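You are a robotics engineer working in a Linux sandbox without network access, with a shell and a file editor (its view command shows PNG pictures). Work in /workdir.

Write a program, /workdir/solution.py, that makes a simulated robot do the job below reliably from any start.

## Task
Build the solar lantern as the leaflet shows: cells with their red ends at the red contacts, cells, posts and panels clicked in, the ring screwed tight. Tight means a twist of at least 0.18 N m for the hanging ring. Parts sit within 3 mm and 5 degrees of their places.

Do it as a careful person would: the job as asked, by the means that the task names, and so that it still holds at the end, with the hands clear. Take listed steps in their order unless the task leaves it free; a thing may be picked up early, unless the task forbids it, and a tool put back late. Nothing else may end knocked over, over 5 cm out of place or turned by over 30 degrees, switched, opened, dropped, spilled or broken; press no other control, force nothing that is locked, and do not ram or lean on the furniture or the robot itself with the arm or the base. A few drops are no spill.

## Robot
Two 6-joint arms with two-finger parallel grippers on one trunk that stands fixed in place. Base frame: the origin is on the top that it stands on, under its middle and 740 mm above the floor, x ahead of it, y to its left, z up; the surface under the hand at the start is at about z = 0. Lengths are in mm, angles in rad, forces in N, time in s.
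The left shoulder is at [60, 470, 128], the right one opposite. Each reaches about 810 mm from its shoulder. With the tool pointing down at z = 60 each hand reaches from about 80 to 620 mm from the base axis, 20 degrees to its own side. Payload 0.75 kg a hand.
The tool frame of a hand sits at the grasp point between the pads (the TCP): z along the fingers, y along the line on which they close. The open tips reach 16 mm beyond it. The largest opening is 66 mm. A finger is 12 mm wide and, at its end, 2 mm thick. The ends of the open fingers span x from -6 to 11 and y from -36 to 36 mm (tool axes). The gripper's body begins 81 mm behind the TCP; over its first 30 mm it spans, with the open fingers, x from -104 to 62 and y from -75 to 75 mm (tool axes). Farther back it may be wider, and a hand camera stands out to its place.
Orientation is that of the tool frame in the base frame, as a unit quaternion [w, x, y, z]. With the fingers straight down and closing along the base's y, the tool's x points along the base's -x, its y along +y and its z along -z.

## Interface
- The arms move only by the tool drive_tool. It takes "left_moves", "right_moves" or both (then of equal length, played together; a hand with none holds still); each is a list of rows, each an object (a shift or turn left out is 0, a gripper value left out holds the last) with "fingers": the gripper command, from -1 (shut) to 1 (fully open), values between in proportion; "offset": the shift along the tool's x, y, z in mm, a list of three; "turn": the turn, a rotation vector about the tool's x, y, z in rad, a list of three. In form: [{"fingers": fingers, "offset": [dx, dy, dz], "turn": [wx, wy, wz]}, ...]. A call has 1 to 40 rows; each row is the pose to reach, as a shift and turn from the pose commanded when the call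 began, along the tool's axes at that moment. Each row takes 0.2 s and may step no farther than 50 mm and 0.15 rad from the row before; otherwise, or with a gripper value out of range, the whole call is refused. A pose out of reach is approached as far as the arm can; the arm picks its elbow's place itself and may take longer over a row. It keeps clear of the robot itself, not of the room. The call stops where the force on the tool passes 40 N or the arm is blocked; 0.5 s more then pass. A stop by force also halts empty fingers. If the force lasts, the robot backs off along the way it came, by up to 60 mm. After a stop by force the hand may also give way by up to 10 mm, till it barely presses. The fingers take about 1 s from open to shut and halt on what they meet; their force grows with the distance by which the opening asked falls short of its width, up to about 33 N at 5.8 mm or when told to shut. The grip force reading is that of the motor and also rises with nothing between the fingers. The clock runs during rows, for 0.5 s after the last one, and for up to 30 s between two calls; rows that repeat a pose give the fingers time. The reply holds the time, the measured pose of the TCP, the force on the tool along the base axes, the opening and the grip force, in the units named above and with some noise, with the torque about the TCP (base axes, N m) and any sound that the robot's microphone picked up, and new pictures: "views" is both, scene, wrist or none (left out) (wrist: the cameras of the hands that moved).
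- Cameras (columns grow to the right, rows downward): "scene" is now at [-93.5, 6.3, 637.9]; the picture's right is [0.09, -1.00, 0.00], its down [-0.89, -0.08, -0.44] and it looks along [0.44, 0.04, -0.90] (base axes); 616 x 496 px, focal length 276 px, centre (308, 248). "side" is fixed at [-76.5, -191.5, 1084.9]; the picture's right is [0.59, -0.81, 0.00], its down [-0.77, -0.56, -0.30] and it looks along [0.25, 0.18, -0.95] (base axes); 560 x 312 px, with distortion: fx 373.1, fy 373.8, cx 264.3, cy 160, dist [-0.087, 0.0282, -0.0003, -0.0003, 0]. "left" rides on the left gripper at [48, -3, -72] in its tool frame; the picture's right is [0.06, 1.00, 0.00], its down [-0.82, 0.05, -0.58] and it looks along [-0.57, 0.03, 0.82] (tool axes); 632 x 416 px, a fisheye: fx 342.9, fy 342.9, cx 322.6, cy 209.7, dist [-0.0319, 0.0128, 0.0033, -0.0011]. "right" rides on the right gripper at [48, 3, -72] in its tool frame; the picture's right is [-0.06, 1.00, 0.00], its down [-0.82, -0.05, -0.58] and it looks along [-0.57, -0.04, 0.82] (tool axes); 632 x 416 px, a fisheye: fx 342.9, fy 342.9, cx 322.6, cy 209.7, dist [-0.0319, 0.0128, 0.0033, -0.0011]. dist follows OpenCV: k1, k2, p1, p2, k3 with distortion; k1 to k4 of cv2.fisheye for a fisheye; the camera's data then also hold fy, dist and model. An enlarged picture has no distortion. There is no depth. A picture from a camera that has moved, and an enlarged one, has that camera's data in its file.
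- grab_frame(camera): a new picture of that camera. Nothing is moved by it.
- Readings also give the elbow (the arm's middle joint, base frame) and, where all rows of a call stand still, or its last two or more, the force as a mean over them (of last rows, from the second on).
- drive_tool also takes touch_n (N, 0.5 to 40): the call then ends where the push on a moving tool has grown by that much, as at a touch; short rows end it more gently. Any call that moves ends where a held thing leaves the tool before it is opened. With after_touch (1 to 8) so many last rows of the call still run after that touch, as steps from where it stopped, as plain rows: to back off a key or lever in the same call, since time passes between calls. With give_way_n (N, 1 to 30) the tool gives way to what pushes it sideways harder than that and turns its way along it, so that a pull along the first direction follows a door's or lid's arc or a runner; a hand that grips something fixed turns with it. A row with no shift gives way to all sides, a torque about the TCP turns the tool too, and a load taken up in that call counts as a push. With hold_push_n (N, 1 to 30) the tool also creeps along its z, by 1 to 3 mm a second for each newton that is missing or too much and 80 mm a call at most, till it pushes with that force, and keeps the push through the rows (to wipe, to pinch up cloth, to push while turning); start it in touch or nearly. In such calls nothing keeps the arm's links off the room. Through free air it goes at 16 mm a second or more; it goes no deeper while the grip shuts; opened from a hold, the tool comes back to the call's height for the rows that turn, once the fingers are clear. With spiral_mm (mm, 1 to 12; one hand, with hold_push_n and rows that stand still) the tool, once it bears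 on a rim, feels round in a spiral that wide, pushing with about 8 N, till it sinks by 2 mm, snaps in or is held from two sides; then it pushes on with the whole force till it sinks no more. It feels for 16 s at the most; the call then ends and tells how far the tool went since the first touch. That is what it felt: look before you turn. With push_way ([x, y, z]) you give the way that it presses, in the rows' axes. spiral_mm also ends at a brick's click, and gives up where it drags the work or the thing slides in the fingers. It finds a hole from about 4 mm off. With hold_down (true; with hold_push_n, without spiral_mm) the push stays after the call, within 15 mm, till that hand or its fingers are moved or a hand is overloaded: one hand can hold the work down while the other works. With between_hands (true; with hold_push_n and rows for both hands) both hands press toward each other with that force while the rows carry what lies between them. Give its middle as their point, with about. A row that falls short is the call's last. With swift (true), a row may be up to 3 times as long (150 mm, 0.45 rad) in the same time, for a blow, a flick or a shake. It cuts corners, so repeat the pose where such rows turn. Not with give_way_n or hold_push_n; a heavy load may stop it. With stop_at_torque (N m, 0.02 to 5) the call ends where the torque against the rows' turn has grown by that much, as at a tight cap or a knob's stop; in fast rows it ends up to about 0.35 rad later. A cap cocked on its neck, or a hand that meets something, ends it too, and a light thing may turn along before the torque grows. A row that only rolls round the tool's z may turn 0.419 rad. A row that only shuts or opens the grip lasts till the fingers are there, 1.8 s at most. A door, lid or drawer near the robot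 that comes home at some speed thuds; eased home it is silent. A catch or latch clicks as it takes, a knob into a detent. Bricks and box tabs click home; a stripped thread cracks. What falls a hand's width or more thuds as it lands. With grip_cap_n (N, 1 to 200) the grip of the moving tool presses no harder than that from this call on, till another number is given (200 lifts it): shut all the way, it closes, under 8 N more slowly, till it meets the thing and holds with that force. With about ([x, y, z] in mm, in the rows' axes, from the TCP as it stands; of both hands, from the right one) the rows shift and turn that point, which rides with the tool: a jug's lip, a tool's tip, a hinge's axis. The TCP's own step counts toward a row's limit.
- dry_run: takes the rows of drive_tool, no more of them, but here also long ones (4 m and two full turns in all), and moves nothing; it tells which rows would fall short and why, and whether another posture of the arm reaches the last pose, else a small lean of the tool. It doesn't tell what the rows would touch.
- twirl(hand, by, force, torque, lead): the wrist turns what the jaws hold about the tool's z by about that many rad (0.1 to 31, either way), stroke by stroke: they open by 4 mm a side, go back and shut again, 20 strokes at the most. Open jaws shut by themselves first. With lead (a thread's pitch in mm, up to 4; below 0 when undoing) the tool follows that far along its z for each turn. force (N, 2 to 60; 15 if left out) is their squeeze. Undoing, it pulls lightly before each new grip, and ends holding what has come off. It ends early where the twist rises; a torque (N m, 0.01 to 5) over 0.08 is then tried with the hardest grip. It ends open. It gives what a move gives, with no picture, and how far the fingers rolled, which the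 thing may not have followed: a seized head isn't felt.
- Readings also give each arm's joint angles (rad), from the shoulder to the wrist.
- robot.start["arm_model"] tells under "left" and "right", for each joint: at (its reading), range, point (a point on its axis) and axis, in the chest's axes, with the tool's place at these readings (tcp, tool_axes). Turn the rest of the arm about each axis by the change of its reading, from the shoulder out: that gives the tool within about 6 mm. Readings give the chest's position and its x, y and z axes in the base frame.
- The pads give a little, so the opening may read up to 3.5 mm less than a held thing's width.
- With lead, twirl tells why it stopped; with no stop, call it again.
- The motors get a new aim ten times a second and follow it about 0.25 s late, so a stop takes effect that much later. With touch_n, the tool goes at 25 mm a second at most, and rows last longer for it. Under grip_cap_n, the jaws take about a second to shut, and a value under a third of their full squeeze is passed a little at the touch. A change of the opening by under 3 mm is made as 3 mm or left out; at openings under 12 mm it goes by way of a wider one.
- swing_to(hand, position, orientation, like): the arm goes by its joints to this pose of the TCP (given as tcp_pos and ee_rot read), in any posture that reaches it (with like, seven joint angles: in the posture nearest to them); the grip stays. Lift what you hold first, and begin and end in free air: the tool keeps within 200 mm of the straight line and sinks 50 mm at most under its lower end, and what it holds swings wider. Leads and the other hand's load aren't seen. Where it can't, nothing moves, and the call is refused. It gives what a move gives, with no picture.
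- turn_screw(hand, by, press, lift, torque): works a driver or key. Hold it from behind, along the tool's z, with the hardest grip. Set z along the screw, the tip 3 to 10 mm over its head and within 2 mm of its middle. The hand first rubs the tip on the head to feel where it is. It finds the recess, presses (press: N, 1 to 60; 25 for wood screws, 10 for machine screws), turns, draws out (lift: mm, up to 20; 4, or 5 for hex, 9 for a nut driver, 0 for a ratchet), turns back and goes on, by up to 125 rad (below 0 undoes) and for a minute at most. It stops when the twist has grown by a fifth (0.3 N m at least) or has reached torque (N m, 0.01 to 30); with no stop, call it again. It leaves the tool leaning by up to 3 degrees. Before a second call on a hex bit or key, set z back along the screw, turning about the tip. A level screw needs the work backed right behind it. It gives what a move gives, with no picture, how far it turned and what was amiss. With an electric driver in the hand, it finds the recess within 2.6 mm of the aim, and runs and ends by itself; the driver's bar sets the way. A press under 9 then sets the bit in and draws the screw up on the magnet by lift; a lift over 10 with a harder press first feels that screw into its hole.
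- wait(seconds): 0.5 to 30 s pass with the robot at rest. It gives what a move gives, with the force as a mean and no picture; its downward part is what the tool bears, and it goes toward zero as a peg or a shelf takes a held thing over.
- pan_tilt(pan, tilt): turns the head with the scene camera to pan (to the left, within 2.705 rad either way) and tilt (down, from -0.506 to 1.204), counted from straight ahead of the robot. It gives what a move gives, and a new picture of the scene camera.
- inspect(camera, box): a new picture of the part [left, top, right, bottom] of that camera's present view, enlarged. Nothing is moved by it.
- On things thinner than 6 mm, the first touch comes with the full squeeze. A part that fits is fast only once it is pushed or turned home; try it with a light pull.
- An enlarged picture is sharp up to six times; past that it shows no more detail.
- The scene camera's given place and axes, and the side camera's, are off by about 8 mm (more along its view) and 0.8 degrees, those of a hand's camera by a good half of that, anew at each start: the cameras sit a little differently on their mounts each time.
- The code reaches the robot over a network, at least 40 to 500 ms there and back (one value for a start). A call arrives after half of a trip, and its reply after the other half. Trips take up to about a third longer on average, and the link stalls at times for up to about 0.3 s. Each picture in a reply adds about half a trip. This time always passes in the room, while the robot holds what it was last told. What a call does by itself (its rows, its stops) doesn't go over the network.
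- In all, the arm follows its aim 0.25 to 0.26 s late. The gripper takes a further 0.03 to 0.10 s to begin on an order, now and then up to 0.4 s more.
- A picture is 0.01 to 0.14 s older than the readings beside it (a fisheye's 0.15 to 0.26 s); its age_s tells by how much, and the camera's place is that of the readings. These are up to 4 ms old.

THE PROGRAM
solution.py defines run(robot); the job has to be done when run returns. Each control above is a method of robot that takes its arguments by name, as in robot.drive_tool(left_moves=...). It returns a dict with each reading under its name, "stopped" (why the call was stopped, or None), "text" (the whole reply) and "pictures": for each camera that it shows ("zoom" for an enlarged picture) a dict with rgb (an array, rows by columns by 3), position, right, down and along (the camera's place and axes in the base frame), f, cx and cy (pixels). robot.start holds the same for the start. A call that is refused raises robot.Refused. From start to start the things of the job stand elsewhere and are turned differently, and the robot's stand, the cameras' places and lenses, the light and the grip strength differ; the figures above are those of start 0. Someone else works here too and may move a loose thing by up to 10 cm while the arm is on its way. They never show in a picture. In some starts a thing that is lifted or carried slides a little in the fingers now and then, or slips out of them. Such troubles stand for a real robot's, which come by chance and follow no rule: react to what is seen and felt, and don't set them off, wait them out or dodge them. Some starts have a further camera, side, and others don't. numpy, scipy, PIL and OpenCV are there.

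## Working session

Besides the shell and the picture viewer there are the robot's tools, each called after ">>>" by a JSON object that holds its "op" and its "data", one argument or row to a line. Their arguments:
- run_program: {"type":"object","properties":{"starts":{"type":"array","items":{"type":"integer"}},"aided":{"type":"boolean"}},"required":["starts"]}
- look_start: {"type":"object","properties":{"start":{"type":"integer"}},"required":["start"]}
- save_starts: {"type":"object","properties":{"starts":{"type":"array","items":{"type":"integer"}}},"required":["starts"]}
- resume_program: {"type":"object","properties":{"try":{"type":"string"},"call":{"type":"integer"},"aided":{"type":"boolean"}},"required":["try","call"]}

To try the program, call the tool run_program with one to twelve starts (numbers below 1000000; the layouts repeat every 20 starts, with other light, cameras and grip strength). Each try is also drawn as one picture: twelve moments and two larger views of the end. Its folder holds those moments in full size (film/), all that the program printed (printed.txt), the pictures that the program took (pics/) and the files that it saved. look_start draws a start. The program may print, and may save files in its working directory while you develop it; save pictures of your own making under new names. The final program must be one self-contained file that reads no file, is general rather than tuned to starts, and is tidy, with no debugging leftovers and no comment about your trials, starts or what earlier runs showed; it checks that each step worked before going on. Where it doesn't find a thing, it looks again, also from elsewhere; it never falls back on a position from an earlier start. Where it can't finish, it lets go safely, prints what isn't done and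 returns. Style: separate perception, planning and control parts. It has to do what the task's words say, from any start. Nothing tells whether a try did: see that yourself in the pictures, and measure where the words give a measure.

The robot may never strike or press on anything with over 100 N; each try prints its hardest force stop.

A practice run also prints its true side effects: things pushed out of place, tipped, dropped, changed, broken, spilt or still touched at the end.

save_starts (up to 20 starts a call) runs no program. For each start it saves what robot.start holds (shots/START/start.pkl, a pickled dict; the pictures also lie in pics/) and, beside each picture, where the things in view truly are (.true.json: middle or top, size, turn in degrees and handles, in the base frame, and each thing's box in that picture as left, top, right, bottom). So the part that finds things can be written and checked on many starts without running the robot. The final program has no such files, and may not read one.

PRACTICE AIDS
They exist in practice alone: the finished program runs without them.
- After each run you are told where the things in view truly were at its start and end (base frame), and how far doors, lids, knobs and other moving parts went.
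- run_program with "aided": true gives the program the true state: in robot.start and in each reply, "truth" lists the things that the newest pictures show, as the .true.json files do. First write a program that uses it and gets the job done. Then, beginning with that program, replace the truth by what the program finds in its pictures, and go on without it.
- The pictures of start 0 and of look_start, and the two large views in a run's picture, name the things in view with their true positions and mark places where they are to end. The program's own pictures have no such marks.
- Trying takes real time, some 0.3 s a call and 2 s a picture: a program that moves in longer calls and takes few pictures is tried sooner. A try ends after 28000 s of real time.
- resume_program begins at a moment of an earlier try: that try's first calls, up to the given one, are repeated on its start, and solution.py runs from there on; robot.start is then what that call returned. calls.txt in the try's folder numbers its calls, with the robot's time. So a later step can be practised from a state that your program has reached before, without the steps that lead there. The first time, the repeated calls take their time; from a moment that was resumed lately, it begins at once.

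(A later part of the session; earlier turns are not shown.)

>>> {"op": "run_program", "data": {
  "starts": [175,176,177,178,179,180,181,182,183,184,185,186]
}}

```text
start 175: the program ran to its end; ended at 1589 s after 1075 calls; force stops 0; side effects: none; picture: runs/083_start175/film.png
truly, at the start (base frame, mm): lantern base middle [192.0, 44.0, 80.0], turned -107.0 degrees; lantern deck middle [105.0, -210.0, 22.0], turned -90.0 degrees; led column middle [255.0, -330.0, 36.0], turned -90.0 degrees; mirror cone middle [195.0, -330.0, 15.0], turned -90.0 degrees; wide frosted pane middle [205.0, 338.0, 50.0], turned -91.0 degrees; narrow frosted pane middle [203.0, 228.0, 50.0], turned -91.0 degrees; wide frosted pane middle [265.0, 336.0, 50.0], turned -91.0 degrees; narrow frosted pane middle [263.0, 226.0, 50.0], turned -91.0 degrees; lantern roof middle [230.0, -210.0, 20.0], turned -90.0 degrees; red seal middle [130.0, -330.0, 12.0], turned -90.0 degrees; lantern cell middle [44.0, 342.0, 20.0], turned -91.0 degrees; lantern cell middle [41.0, 232.0, 20.0], turned -91.0 degrees; corner post middle [125.0, 360.0, 55.0], turned -91.0 degrees; corner post middle [123.0, 310.0, 55.0], turned -91.0 degrees; corner post middle [122.0, 260.0, 55.0], turned -91.0 degrees; corner post middle [121.0, 210.0, 55.0], turned -91.0 degrees
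truly, at the end (base frame, mm): lantern base middle [194.0, 38.0, 80.0], turned -119.0 degrees; lantern deck middle [195.0, 38.0, 38.0], turned -119.0 degrees; led column middle [196.0, 38.0, 80.0], turned 152.0 degrees; mirror cone middle [196.0, 38.0, 115.0], turned 152.0 degrees; wide frosted pane middle [164.0, 56.0, 81.0], turned -119.0 degrees; narrow frosted pane middle [218.0, 78.0, 81.0], turned -29.0 degrees; wide frosted pane middle [227.0, 21.0, 81.0], turned -119.0 degrees; narrow frosted pane middle [173.0, -2.0, 81.0], turned -29.0 degrees; lantern roof middle [195.0, 37.0, 130.0], turned -119.0 degrees; red seal middle [196.0, 37.0, 146.0], turned 62.0 degrees; lantern cell middle [177.0, 47.0, 16.0], turned -119.0 degrees; lantern cell middle [214.0, 27.0, 16.0], turned -119.0 degrees; corner post middle [186.0, 96.0, 77.0], turned -119.0 degrees; corner post middle [249.0, 61.0, 78.0], turned -119.0 degrees; corner post middle [142.0, 15.0, 77.0], turned -119.0 degrees; corner post middle [205.0, -20.0, 78.0], turned -120.0 degrees
The lantern is built; the ring took a twist of 0.36 N m.

start 176: the program ran to its end; ended at 1860 s after 1144 calls; force stops 0; side effects: none; picture: runs/083_start176/film.png
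truly, at the start (base frame, mm): lantern base middle [233.0, 6.0, 80.0], turned -106.0 degrees; lantern deck middle [105.0, -210.0, 22.0], turned -90.0 degrees; led column middle [255.0, -330.0, 36.0], turned -90.0 degrees; mirror cone middle [195.0, -330.0, 15.0], turned -90.0 degrees; wide frosted pane middle [200.0, 332.0, 50.0], turned -89.0 degrees; narrow frosted pane middle [201.0, 222.0, 50.0], turned -89.0 degrees; wide frosted pane middle [260.0, 333.0, 50.0], turned -89.0 degrees; narrow frosted pane middle [261.0, 223.0, 50.0], turned -89.0 degrees; lantern roof middle [230.0, -210.0, 20.0], turned -90.0 degrees; red seal middle [130.0, -330.0, 12.0], turned -90.0 degrees; lantern cell middle [39.0, 330.0, 20.0], turned -89.0 degrees; lantern cell middle [40.0, 220.0, 20.0], turned -89.0 degrees; corner post middle [119.0, 351.0, 55.0], turned -89.0 degrees; corner post middle [119.0, 301.0, 55.0], turned -89.0 degrees; corner post middle [120.0, 251.0, 55.0], turned -89.0 degrees; corner post middle [120.0, 201.0, 55.0], turned -89.0 degrees
truly, at the end (base frame, mm): lantern base middle [202.0, 34.0, 80.0], turned -103.0 degrees; lantern deck middle [203.0, 35.0, 38.0], turned 77.0 degrees; led column middle [203.0, 35.0, 80.0], turned 77.0 degrees; mirror cone middle [203.0, 35.0, 115.0], turned 80.0 degrees; wide frosted pane middle [238.0, 27.0, 81.0], turned -103.0 degrees; narrow frosted pane middle [192.0, -10.0, 81.0], turned -13.0 degrees; wide frosted pane middle [168.0, 43.0, 81.0], turned -103.0 degrees; narrow frosted pane middle [213.0, 80.0, 81.0], turned -13.0 degrees; lantern roof middle [203.0, 35.0, 130.0], turned -103.0 degrees; red seal middle [203.0, 35.0, 146.0], turned 80.0 degrees; lantern cell middle [183.0, 39.0, 15.0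], turned -103.0 degrees; lantern cell middle [224.0, 29.0, 15.0], turned -104.0 degrees; corner post middle [178.0, 88.0, 78.0], turned -103.0 degrees; corner post middle [248.0, 71.0, 78.0], turned -103.0 degrees; corner post middle [157.0, -2.0, 78.0], turned -103.0 degrees; corner post middle [227.0, -18.0, 77.0], turned -13.0 degrees
Step 1: the leaflet is not in sight.
Step 3: the deck is not where it was seen.
The lantern is built; the ring took a twist of 0.33 N m.

start 177: the program ran to its end; ended at 1873 s after 1225 calls; force stops 0; side effects: none; picture: runs/083_start177/film.png
truly, at the start (base frame, mm): lantern base middle [205.0, -22.0, 80.0], turned -93.0 degrees; lantern deck middle [105.0, -210.0, 22.0], turned -90.0 degrees; led column middle [255.0, -330.0, 36.0], turned -90.0 degrees; mirror cone middle [195.0, -330.0, 15.0], turned -90.0 degrees; wide frosted pane middle [201.0, 339.0, 50.0], turned -86.0 degrees; narrow frosted pane middle [208.0, 229.0, 50.0], turned -86.0 degrees; wide frosted pane middle [261.0, 343.0, 50.0], turned -86.0 degrees; narrow frosted pane middle [268.0, 233.0, 50.0], turned -86.0 degrees; lantern roof middle [230.0, -210.0, 20.0], turned -90.0 degrees; red seal middle [130.0, -330.0, 12.0], turned -90.0 degrees; lantern cell middle [40.0, 328.0, 20.0], turned -86.0 degrees; lantern cell middle [47.0, 218.0, 20.0], turned -86.0 degrees; corner post middle [118.0, 353.0, 55.0], turned -86.0 degrees; corner post middle [122.0, 303.0, 55.0], turned -86.0 degrees; corner post middle [125.0, 254.0, 55.0], turned -86.0 degrees; corner post middle [129.0, 204.0, 55.0], turned -86.0 degrees
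truly, at the end (base frame, mm): lantern base middle [200.0, 31.0, 80.0], turned -99.0 degrees; lantern deck middle [201.0, 31.0, 38.0], turned -99.0 degrees; led column middle [201.0, 31.0, 80.0], turned 81.0 degrees; mirror cone middle [201.0, 31.0, 115.0], turned 55.0 degrees; wide frosted pane middle [236.0, 25.0, 81.0], turned -99.0 degrees; narrow frosted pane middle [193.0, -14.0, 81.0], turned 171.0 degrees; wide frosted pane middle [165.0, 37.0, 81.0], turned -99.0 degrees; narrow frosted pane middle [208.0, 77.0, 81.0], turned -9.0 degrees; lantern roof middle [201.0, 31.0, 130.0], turned -99.0 degrees; red seal middle [201.0, 31.0, 146.0], turned 81.0 degrees; lantern cell middle [181.0, 35.0, 15.0], turned -100.0 degrees; lantern cell middle [222.0, 28.0, 15.0], turned -100.0 degrees; corner post middle [173.0, 83.0, 78.0], turned -100.0 degrees; corner post middle [244.0, 71.0, 78.0], turned -99.0 degrees; corner post middle [158.0, -8.0, 77.0], turned -99.0 degrees; corner post middle [229.0, -20.0, 78.0], turned -99.0 degrees
Step 18: the solar panel doesn't click.
The lantern is built; the ring took a twist of 0.30 N m.

start 178: the program ran to its end; ended at 1965 s after 1155 calls; force stops 0; side effects: none; picture: runs/083_start178/film.png
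truly, at the start (base frame, mm): lantern base middle [218.0, 17.0, 80.0], turned -72.0 degrees; lantern deck middle [105.0, -210.0, 22.0], turned -90.0 degrees; led column middle [255.0, -330.0, 36.0], turned -90.0 degrees; mirror cone middle [195.0, -330.0, 15.0], turned -90.0 degrees; wide frosted pane middle [203.0, 337.0, 50.0], turned -92.0 degrees; narrow frosted pane middle [199.0, 227.0, 50.0], turned -92.0 degrees; wide frosted pane middle [263.0, 335.0, 50.0], turned -92.0 degrees; narrow frosted pane middle [259.0, 225.0, 50.0], turned -92.0 degrees; lantern roof middle [230.0, -210.0, 20.0], turned -90.0 degrees; red seal middle [130.0, -330.0, 12.0], turned -90.0 degrees; lantern cell middle [42.0, 343.0, 20.0], turned -92.0 degrees; lantern cell middle [38.0, 233.0, 20.0], turned -92.0 degrees; corner post middle [123.0, 360.0, 55.0], turned -92.0 degrees; corner post middle [121.0, 310.0, 55.0], turned -92.0 degrees; corner post middle [119.0, 260.0, 55.0], turned -92.0 degrees; corner post middle [117.0, 210.0, 55.0], turned -92.0 degrees
truly, at the end (base frame, mm): lantern base middle [194.0, 35.0, 80.0], turned -86.0 degrees; lantern deck middle [196.0, 35.0, 38.0], turned 94.0 degrees; led column middle [196.0, 35.0, 80.0], turned 139.0 degrees; mirror cone middle [196.0, 35.0, 115.0], turned 92.0 degrees; wide frosted pane middle [160.0, 33.0, 81.0], turned -86.0 degrees; narrow frosted pane middle [193.0, 81.0, 81.0], turned -176.0 degrees; wide frosted pane middle [232.0, 38.0, 81.0], turned -86.0 degrees; narrow frosted pane middle [199.0, -11.0, 81.0], turned -177.0 degrees; lantern roof middle [195.0, 35.0, 130.0], turned -86.0 degrees; red seal middle [195.0, 35.0, 146.0], turned 126.0 degrees; lantern cell middle [175.0, 33.0, 16.0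], turned -86.0 degrees; lantern cell middle [216.0, 36.0, 16.0], turned -87.0 degrees; corner post middle [157.0, 79.0, 77.0], turned -86.0 degrees; corner post middle [229.0, 84.0, 78.0], turned -87.0 degrees; corner post middle [163.0, -13.0, 78.0], turned -86.0 degrees; corner post middle [234.0, -8.0, 78.0], turned -86.0 degrees
Step 1: the left arm's sightings don't agree.
The lantern is built; the ring took a twist of 0.29 N m.

start 179: the program ran to its end; ended at 1513 s after 1064 calls; force stops 0; side effects: none; picture: runs/083_start179/film.png
truly, at the start (base frame, mm): lantern base middle [215.0, 23.0, 80.0], turned -89.0 degrees; lantern deck middle [105.0, -210.0, 22.0], turned -90.0 degrees; led column middle [255.0, -330.0, 36.0], turned -90.0 degrees; mirror cone middle [195.0, -330.0, 15.0], turned -90.0 degrees; wide frosted pane middle [209.0, 334.0, 50.0], turned -88.0 degrees; narrow frosted pane middle [213.0, 224.0, 50.0], turned -88.0 degrees; wide frosted pane middle [269.0, 336.0, 50.0], turned -88.0 degrees; narrow frosted pane middle [272.0, 226.0, 50.0], turned -88.0 degrees; lantern roof middle [230.0, -210.0, 20.0], turned -90.0 degrees; red seal middle [130.0, -330.0, 12.0], turned -90.0 degrees; lantern cell middle [48.0, 329.0, 20.0], turned -88.0 degrees; lantern cell middle [51.0, 219.0, 20.0], turned -88.0 degrees; corner post middle [127.0, 352.0, 55.0], turned -88.0 degrees; corner post middle [129.0, 302.0, 55.0], turned -88.0 degrees; corner post middle [130.0, 252.0, 55.0], turned -88.0 degrees; corner post middle [132.0, 202.0, 55.0], turned -88.0 degrees
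truly, at the end (base frame, mm): lantern base middle [206.0, 25.0, 80.0], turned -90.0 degrees; lantern deck middle [207.0, 25.0, 38.0], turned -90.0 degrees; led column middle [207.0, 26.0, 80.0], turned 134.0 degrees; mirror cone middle [208.0, 25.0, 115.0], turned 150.0 degrees; wide frosted pane middle [243.0, 26.0, 81.0], turned -90.0 degrees; narrow frosted pane middle [207.0, -20.0, 81.0], turned 0.0 degrees; wide frosted pane middle [172.0, 26.0, 81.0], turned -90.0 degrees; narrow frosted pane middle [207.0, 72.0, 81.0], turned 0.0 degrees; lantern roof middle [208.0, 26.0, 130.0], turned -90.0 degrees; red seal middle [208.0, 26.0, 146.0], turned 122.0 degrees; lantern cell middle [187.0, 25.0, 16.0], turned -90.0 degrees; lantern cell middle [229.0, 25.0, 15.0], turned -90.0 degrees; corner post middle [171.0, 72.0, 78.0], turned -90.0 degrees; corner post middle [243.0, 71.0, 78.0], turned -91.0 degrees; corner post middle [171.0, -21.0, 78.0], turned -90.0 degrees; corner post middle [243.0, -20.0, 77.0], turned -91.0 degrees
The lantern is built; the ring took a twist of 0.39 N m.

start 180: the program ran to its end; ended at 1986 s after 1085 calls; force stops 0; side effects: none; picture: runs/083_start180/film.png
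truly, at the start (base frame, mm): lantern base middle [192.0, -27.0, 80.0], turned -71.0 degrees; lantern deck middle [105.0, -210.0, 22.0], turned -90.0 degrees; led column middle [255.0, -330.0, 36.0], turned -90.0 degrees; mirror cone middle [195.0, -330.0, 15.0], turned -90.0 degrees; wide frosted pane middle [213.0, 332.0, 50.0], turned -89.0 degrees; narrow frosted pane middle [214.0, 222.0, 50.0], turned -89.0 degrees; wide frosted pane middle [273.0, 333.0, 50.0], turned -89.0 degrees; narrow frosted pane middle [274.0, 223.0, 50.0], turned -89.0 degrees; lantern roof middle [230.0, -210.0, 20.0], turned -90.0 degrees; red seal middle [130.0, -330.0, 12.0], turned -90.0 degrees; lantern cell middle [52.0, 330.0, 20.0], turned -89.0 degrees; lantern cell middle [53.0, 220.0, 20.0], turned -89.0 degrees; corner post middle [131.0, 351.0, 55.0], turned -89.0 degrees; corner post middle [132.0, 301.0, 55.0], turned -89.0 degrees; corner post middle [133.0, 251.0, 55.0], turned -89.0 degrees; corner post middle [133.0, 201.0, 55.0], turned -89.0 degrees
truly, at the end (base frame, mm): lantern base middle [202.0, 25.0, 80.0], turned -71.0 degrees; lantern deck middle [203.0, 26.0, 38.0], turned 108.0 degrees; led column middle [203.0, 27.0, 80.0], turned 63.0 degrees; mirror cone middle [203.0, 26.0, 115.0], turned 85.0 degrees; wide frosted pane middle [237.0, 38.0, 81.0], turned -72.0 degrees; narrow frosted pane middle [217.0, -17.0, 81.0], turned -162.0 degrees; wide frosted pane middle [169.0, 15.0, 81.0], turned -72.0 degrees; narrow frosted pane middle [188.0, 70.0, 81.0], turned -162.0 degrees; lantern roof middle [203.0, 26.0, 130.0], turned -71.0 degrees; red seal middle [202.0, 26.0, 146.0], turned 140.0 degrees; lantern cell middle [183.0, 19.0, 15.0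], turned -72.0 degrees; lantern cell middle [223.0, 32.0, 15.0], turned -72.0 degrees; corner post middle [154.0, 58.0, 77.0], turned -72.0 degrees; corner post middle [223.0, 81.0, 78.0], turned -72.0 degrees; corner post middle [183.0, -29.0, 78.0], turned -72.0 degrees; corner post middle [252.0, -6.0, 78.0], turned -72.0 degrees
Step 11: the wide pane doesn't enter.
The lantern is built; the ring took a twist of 0.31 N m.

start 181: the program ran to its end; ended at 1948 s after 1173 calls; force stops 0; side effects: none; picture: runs/083_start181/film.png
truly, at the start (base frame, mm): lantern base middle [227.0, -4.0, 80.0], turned -77.0 degrees; lantern deck middle [105.0, -210.0, 22.0], turned -90.0 degrees; led column middle [255.0, -330.0, 36.0], turned -90.0 degrees; mirror cone middle [195.0, -330.0, 15.0], turned -90.0 degrees; wide frosted pane middle [201.0, 335.0, 50.0], turned -88.0 degrees; narrow frosted pane middle [205.0, 225.0, 50.0], turned -88.0 degrees; wide frosted pane middle [261.0, 337.0, 50.0], turned -88.0 degrees; narrow frosted pane middle [265.0, 227.0, 50.0], turned -88.0 degrees; lantern roof middle [230.0, -210.0, 20.0], turned -90.0 degrees; red seal middle [130.0, -330.0, 12.0], turned -90.0 degrees; lantern cell middle [39.0, 328.0, 20.0], turned -88.0 degrees; lantern cell middle [44.0, 218.0, 20.0], turned -88.0 degrees; corner post middle [118.0, 351.0, 55.0], turned -88.0 degrees; corner post middle [120.0, 301.0, 55.0], turned -88.0 degrees; corner post middle [122.0, 251.0, 55.0], turned -88.0 degrees; corner post middle [124.0, 202.0, 55.0], turned -88.0 degrees
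truly, at the end (base frame, mm): lantern base middle [190.0, 26.0, 80.0], turned -86.0 degrees; lantern deck middle [192.0, 26.0, 38.0], turned 94.0 degrees; led column middle [191.0, 26.0, 80.0], turned 140.0 degrees; mirror cone middle [192.0, 26.0, 115.0], turned 153.0 degrees; wide frosted pane middle [228.0, 29.0, 81.0], turned -86.0 degrees; narrow frosted pane middle [196.0, -20.0, 81.0], turned -176.0 degrees; wide frosted pane middle [156.0, 23.0, 81.0], turned -86.0 degrees; narrow frosted pane middle [189.0, 72.0, 81.0], turned 4.0 degrees; lantern roof middle [192.0, 26.0, 130.0], turned -85.0 degrees; red seal middle [192.0, 26.0, 146.0], turned 69.0 degrees; lantern cell middle [171.0, 25.0, 15.0], turned -86.0 degrees; lantern cell middle [213.0, 28.0, 15.0], turned -86.0 degrees; corner post middle [153.0, 69.0, 78.0], turned -86.0 degrees; corner post middle [224.0, 75.0, 77.0], turned -86.0 degrees; corner post middle [160.0, -22.0, 78.0], turned -86.0 degrees; corner post middle [231.0, -17.0, 78.0], turned -85.0 degrees
Step 15: the seal doesn't enter.
Step 15: the seal doesn't enter.
The lantern is built; the ring took a twist of 0.36 N m.

start 182: the program ran to its end; ended at 1745 s after 1041 calls; force stops 0; side effects: none; picture: runs/083_start182/film.png
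truly, at the start (base frame, mm): lantern base middle [216.0, 5.0, 80.0], turned -110.0 degrees; lantern deck middle [105.0, -210.0, 22.0], turned -90.0 degrees; led column middle [255.0, -330.0, 36.0], turned -90.0 degrees; mirror cone middle [195.0, -330.0, 15.0], turned -90.0 degrees; wide frosted pane middle [194.0, 336.0, 50.0], turned -90.0 degrees; narrow frosted pane middle [195.0, 226.0, 50.0], turned -90.0 degrees; wide frosted pane middle [254.0, 337.0, 50.0], turned -90.0 degrees; narrow frosted pane middle [255.0, 227.0, 50.0], turned -90.0 degrees; lantern roof middle [230.0, -210.0, 20.0], turned -90.0 degrees; red seal middle [130.0, -330.0, 12.0], turned -90.0 degrees; lantern cell middle [33.0, 335.0, 20.0], turned -90.0 degrees; lantern cell middle [34.0, 225.0, 20.0], turned -90.0 degrees; corner post middle [113.0, 356.0, 55.0], turned -90.0 degrees; corner post middle [113.0, 306.0, 55.0], turned -90.0 degrees; corner post middle [114.0, 256.0, 55.0], turned -90.0 degrees; corner post middle [114.0, 206.0, 55.0], turned -90.0 degrees
truly, at the end (base frame, mm): lantern base middle [217.0, 31.0, 80.0], turned -111.0 degrees; lantern deck middle [218.0, 31.0, 38.0], turned -111.0 degrees; led column middle [218.0, 31.0, 80.0], turned 70.0 degrees; mirror cone middle [218.0, 31.0, 115.0], turned 76.0 degrees; wide frosted pane middle [252.0, 19.0, 81.0], turned -111.0 degrees; narrow frosted pane middle [201.0, -11.0, 81.0], turned -21.0 degrees; wide frosted pane middle [184.0, 44.0, 81.0], turned -110.0 degrees; narrow frosted pane middle [233.0, 75.0, 81.0], turned -21.0 degrees; lantern roof middle [218.0, 31.0, 130.0], turned -111.0 degrees; red seal middle [218.0, 30.0, 146.0], turned 75.0 degrees; lantern cell middle [198.0, 38.0, 16.0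], turned -111.0 degrees; lantern cell middle [238.0, 23.0, 16.0], turned -111.0 degrees; corner post middle [200.0, 87.0, 78.0], turned -111.0 degrees; corner post middle [268.0, 61.0, 77.0], turned -21.0 degrees; corner post middle [168.0, 1.0, 77.0], turned -110.0 degrees; corner post middle [235.0, -25.0, 78.0], turned -111.0 degrees
The lantern is built; the ring took a twist of 0.47 N m.

start 183: the program ran to its end; ended at 1718 s after 1193 calls; force stops 0; side effects: none; picture: runs/083_start183/film.png
truly, at the start (base frame, mm): lantern base middle [207.0, 27.0, 80.0], turned -92.0 degrees; lantern deck middle [105.0, -210.0, 22.0], turned -90.0 degrees; led column middle [255.0, -330.0, 36.0], turned -90.0 degrees; mirror cone middle [195.0, -330.0, 15.0], turned -90.0 degrees; wide frosted pane middle [208.0, 331.0, 50.0], turned -91.0 degrees; narrow frosted pane middle [207.0, 221.0, 50.0], turned -91.0 degrees; wide frosted pane middle [268.0, 330.0, 50.0], turned -91.0 degrees; narrow frosted pane middle [267.0, 220.0, 50.0], turned -91.0 degrees; lantern roof middle [230.0, -210.0, 20.0], turned -90.0 degrees; red seal middle [130.0, -330.0, 12.0], turned -90.0 degrees; lantern cell middle [47.0, 333.0, 20.0], turned -91.0 degrees; lantern cell middle [45.0, 223.0, 20.0], turned -91.0 degrees; corner post middle [127.0, 352.0, 55.0], turned -91.0 degrees; corner post middle [126.0, 302.0, 55.0], turned -91.0 degrees; corner post middle [126.0, 252.0, 55.0], turned -91.0 degrees; corner post middle [125.0, 202.0, 55.0], turned -91.0 degrees
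truly, at the end (base frame, mm): lantern base middle [208.0, 28.0, 80.0], turned -94.0 degrees; lantern deck middle [208.0, 28.0, 38.0], turned -94.0 degrees; led column middle [209.0, 28.0, 80.0], turned 86.0 degrees; mirror cone middle [209.0, 28.0, 115.0], turned 91.0 degrees; wide frosted pane middle [172.0, 31.0, 81.0], turned -94.0 degrees; narrow frosted pane middle [211.0, 74.0, 81.0], turned -4.0 degrees; wide frosted pane middle [244.0, 26.0, 81.0], turned -94.0 degrees; narrow frosted pane middle [205.0, -17.0, 81.0], turned -4.0 degrees; lantern roof middle [209.0, 28.0, 130.0], turned -94.0 degrees; red seal middle [209.0, 28.0, 146.0], turned 92.0 degrees; lantern cell middle [188.0, 29.0, 16.0], turned -94.0 degrees; lantern cell middle [230.0, 26.0, 16.0], turned -94.0 degrees; corner post middle [175.0, 76.0, 78.0], turned -94.0 degrees; corner post middle [247.0, 72.0, 78.0], turned -94.0 degrees; corner post middle [170.0, -16.0, 78.0], turned -94.0 degrees; corner post middle [242.0, -20.0, 78.0], turned -93.0 degrees
Step 15: the seal doesn't enter.
Step 15: the seal doesn't enter.
Step 15: the seal doesn't enter.
The lantern is built; the ring took a twist of 0.31 N m.

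start 184: the program ran to its end; ended at 1818 s after 1051 calls; force stops 0; side effects: none; picture: runs/083_start184/film.png
truly, at the start (base frame, mm): lantern base middle [201.0, -4.0, 80.0], turned -90.0 degrees; lantern deck middle [105.0, -210.0, 22.0], turned -90.0 degrees; led column middle [255.0, -330.0, 36.0], turned -90.0 degrees; mirror cone middle [195.0, -330.0, 15.0], turned -90.0 degrees; wide frosted pane middle [211.0, 337.0, 50.0], turned -88.0 degrees; narrow frosted pane middle [214.0, 227.0, 50.0], turned -88.0 degrees; wide frosted pane middle [271.0, 339.0, 50.0], turned -88.0 degrees; narrow frosted pane middle [274.0, 229.0, 50.0], turned -88.0 degrees; lantern roof middle [230.0, -210.0, 20.0], turned -90.0 degrees; red seal middle [130.0, -330.0, 12.0], turned -90.0 degrees; lantern cell middle [49.0, 332.0, 20.0], turned -88.0 degrees; lantern cell middle [53.0, 222.0, 20.0], turned -88.0 degrees; corner post middle [129.0, 355.0, 55.0], turned -88.0 degrees; corner post middle [130.0, 305.0, 55.0], turned -88.0 degrees; corner post middle [132.0, 255.0, 55.0], turned -88.0 degrees; corner post middle [133.0, 205.0, 55.0], turned -88.0 degrees
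truly, at the end (base frame, mm): lantern base middle [205.0, 29.0, 80.0], turned -92.0 degrees; lantern deck middle [206.0, 29.0, 38.0], turned -92.0 degrees; led column middle [206.0, 29.0, 80.0], turned 133.0 degrees; mirror cone middle [206.0, 29.0, 115.0], turned 64.0 degrees; wide frosted pane middle [241.0, 27.0, 81.0], turned -92.0 degrees; narrow frosted pane middle [204.0, -17.0, 81.0], turned -2.0 degrees; wide frosted pane middle [170.0, 29.0, 81.0], turned -92.0 degrees; narrow frosted pane middle [207.0, 74.0, 81.0], turned -1.0 degrees; lantern roof middle [206.0, 29.0, 130.0], turned -92.0 degrees; red seal middle [206.0, 29.0, 146.0], turned 114.0 degrees; lantern cell middle [185.0, 30.0, 15.0], turned -92.0 degrees; lantern cell middle [227.0, 29.0, 16.0], turned -92.0 degrees; corner post middle [171.0, 76.0, 78.0], turned -92.0 degrees; corner post middle [243.0, 74.0, 77.0], turned -92.0 degrees; corner post middle [168.0, -16.0, 78.0], turned -92.0 degrees; corner post middle [240.0, -18.0, 78.0], turned -92.0 degrees
The lantern is built; the ring took a twist of 0.34 N m.

start 185: the program ran to its end; ended at 1584 s after 1046 calls; force stops 0; side effects: none; picture: runs/083_start185/film.png
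truly, at the start (base frame, mm): lantern base middle [196.0, 21.0, 80.0], turned -101.0 degrees; lantern deck middle [105.0, -210.0, 22.0], turned -90.0 degrees; led column middle [255.0, -330.0, 36.0], turned -90.0 degrees; mirror cone middle [195.0, -330.0, 15.0], turned -90.0 degrees; wide frosted pane middle [220.0, 337.0, 50.0], turned -91.0 degrees; narrow frosted pane middle [218.0, 227.0, 50.0], turned -91.0 degrees; wide frosted pane middle [280.0, 336.0, 50.0], turned -91.0 degrees; narrow frosted pane middle [278.0, 226.0, 50.0], turned -91.0 degrees; lantern roof middle [230.0, -210.0, 20.0], turned -90.0 degrees; red seal middle [130.0, -330.0, 12.0], turned -90.0 degrees; lantern cell middle [58.0, 341.0, 20.0], turned -91.0 degrees; lantern cell middle [56.0, 231.0, 20.0], turned -91.0 degrees; corner post middle [139.0, 359.0, 55.0], turned -91.0 degrees; corner post middle [138.0, 309.0, 55.0], turned -91.0 degrees; corner post middle [137.0, 259.0, 55.0], turned -91.0 degrees; corner post middle [136.0, 209.0, 55.0], turned -91.0 degrees
truly, at the end (base frame, mm): lantern base middle [190.0, 29.0, 80.0], turned -107.0 degrees; lantern deck middle [191.0, 29.0, 38.0], turned -107.0 degrees; led column middle [191.0, 29.0, 80.0], turned 73.0 degrees; mirror cone middle [192.0, 29.0, 115.0], turned 136.0 degrees; wide frosted pane middle [157.0, 40.0, 81.0], turned -107.0 degrees; narrow frosted pane middle [205.0, 73.0, 81.0], turned -18.0 degrees; wide frosted pane middle [226.0, 18.0, 81.0], turned -107.0 degrees; narrow frosted pane middle [178.0, -15.0, 81.0], turned 163.0 degrees; lantern roof middle [191.0, 29.0, 130.0], turned -108.0 degrees; red seal middle [191.0, 29.0, 146.0], turned 133.0 degrees; lantern cell middle [171.0, 35.0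, 15.0], turned -107.0 degrees; lantern cell middle [211.0, 23.0, 16.0], turned -108.0 degrees; corner post middle [170.0, 84.0, 78.0], turned -107.0 degrees; corner post middle [239.0, 62.0, 77.0], turned -107.0 degrees; corner post middle [143.0, -4.0, 77.0], turned -107.0 degrees; corner post middle [212.0, -26.0, 78.0], turned -107.0 degrees
Step 12: the narrow pane has slid in the fingers.
The lantern is built; the ring took a twist of 0.45 N m.

start 186: the program ran to its end; ended at 2231 s after 1124 calls; force stops 0; side effects: none; picture: runs/083_start186/film.png
truly, at the start (base frame, mm): lantern base middle [217.0, 59.0, 80.0], turned -81.0 degrees; lantern deck middle [105.0, -210.0, 22.0], turned -90.0 degrees; led column middle [255.0, -330.0, 36.0], turned -90.0 degrees; mirror cone middle [195.0, -330.0, 15.0], turned -90.0 degrees; wide frosted pane middle [204.0, 338.0, 50.0], turned -90.0 degrees; narrow frosted pane middle [203.0, 228.0, 50.0], turned -90.0 degrees; wide frosted pane middle [264.0, 338.0, 50.0], turned -90.0 degrees; narrow frosted pane middle [263.0, 228.0, 50.0], turned -90.0 degrees; lantern roof middle [230.0, -210.0, 20.0], turned -90.0 degrees; red seal middle [130.0, -330.0, 12.0], turned -90.0 degrees; lantern cell middle [42.0, 338.0, 20.0], turned -90.0 degrees; lantern cell middle [42.0, 228.0, 20.0], turned -90.0 degrees; corner post middle [122.0, 358.0, 55.0], turned -90.0 degrees; corner post middle [122.0, 308.0, 55.0], turned -90.0 degrees; corner post middle [122.0, 258.0, 55.0], turned -90.0 degrees; corner post middle [122.0, 208.0, 55.0], turned -90.0 degrees
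truly, at the end (base frame, mm): lantern base middle [204.0, 32.0, 80.0], turned -81.0 degrees; lantern deck middle [205.0, 32.0, 38.0], turned 98.0 degrees; led column middle [204.0, 32.0, 80.0], turned 98.0 degrees; mirror cone middle [204.0, 32.0, 115.0], turned 133.0 degrees; wide frosted pane middle [241.0, 37.0, 81.0], turned -82.0 degrees; narrow frosted pane middle [198.0, 78.0, 81.0], turned 8.0 degrees; wide frosted pane middle [169.0, 27.0, 81.0], turned -82.0 degrees; narrow frosted pane middle [212.0, -14.0, 81.0], turned 8.0 degrees; lantern roof middle [205.0, 32.0, 130.0], turned -81.0 degrees; red seal middle [205.0, 32.0, 146.0], turned 69.0 degrees; lantern cell middle [184.0, 29.0, 16.0], turned -81.0 degrees; lantern cell middle [226.0, 35.0, 16.0], turned -81.0 degrees; corner post middle [162.0, 72.0, 78.0], turned -82.0 degrees; corner post middle [234.0, 83.0, 77.0], turned -82.0 degrees; corner post middle [176.0, -19.0, 78.0], turned -82.0 degrees; corner post middle [247.0, -8.0, 78.0], turned -81.0 degrees
Step 2: the cell is not where it was seen.
Step 2: the cell slipped out of the fingers.
Step 12: the narrow pane doesn't enter.
The lantern is built; the ring took a twist of 0.40 N m.
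```

```bash
cd /workdir && cat ends.py && python3 ends.py 083 && cmp solution.py runs/083_start186/solution.py && echo same
```

```text
import sys,glob,re,json,os,cv2,numpy as np
run=sys.argv[1]
tiles=[]
for d in sorted(glob.glob(f'runs/{run}_start*')):
    f=sorted(glob.glob(d+'/film/*.png'))[-1]
    im=cv2.imread(f); hsv=cv2.cvtColor(im,cv2.COLOR_BGR2HSV)
    m=((hsv[...,0]>20)&(hsv[...,0]<35)&(hsv[...,1]>150)&(hsv[...,2]>90)).astype(np.uint8)
    m[:150]=0
    m=cv2.morphologyEx(m,cv2.MORPH_CLOSE,np.ones((9,9)))
    n,l,s,c=cv2.connectedComponentsWithStats(m); k=1+s[1:,4].argmax(); x,y=c[k].astype(int)
    t=cv2.resize(im[max(0,y-50):y+62,x-56:x+56],(336,336),interpolation=cv2.INTER_CUBIC)
    cv2.putText(t,d.split('start')[1],(4,20),0,0.7,(0,0,255),2); tiles.append(t)
while len(tiles)%4: tiles.append(tiles[0]*0)
cv2.imwrite('v/ends.png',np.vstack([np.hstack(tiles[i:i+4]) for i in range(0,len(tiles),4)]))
same
```

View /workdir/v/ends.png

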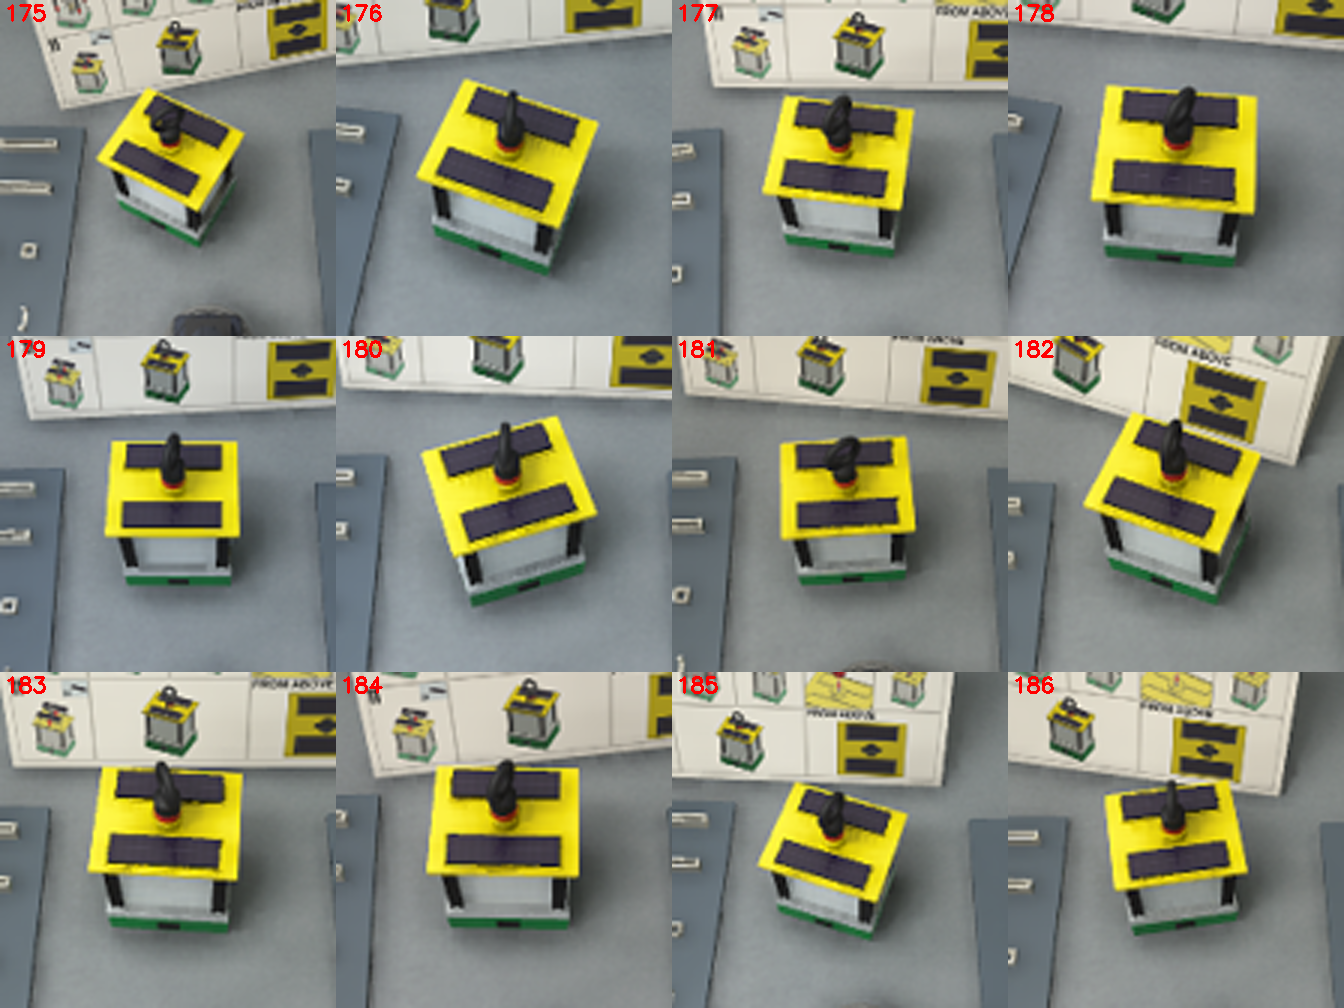

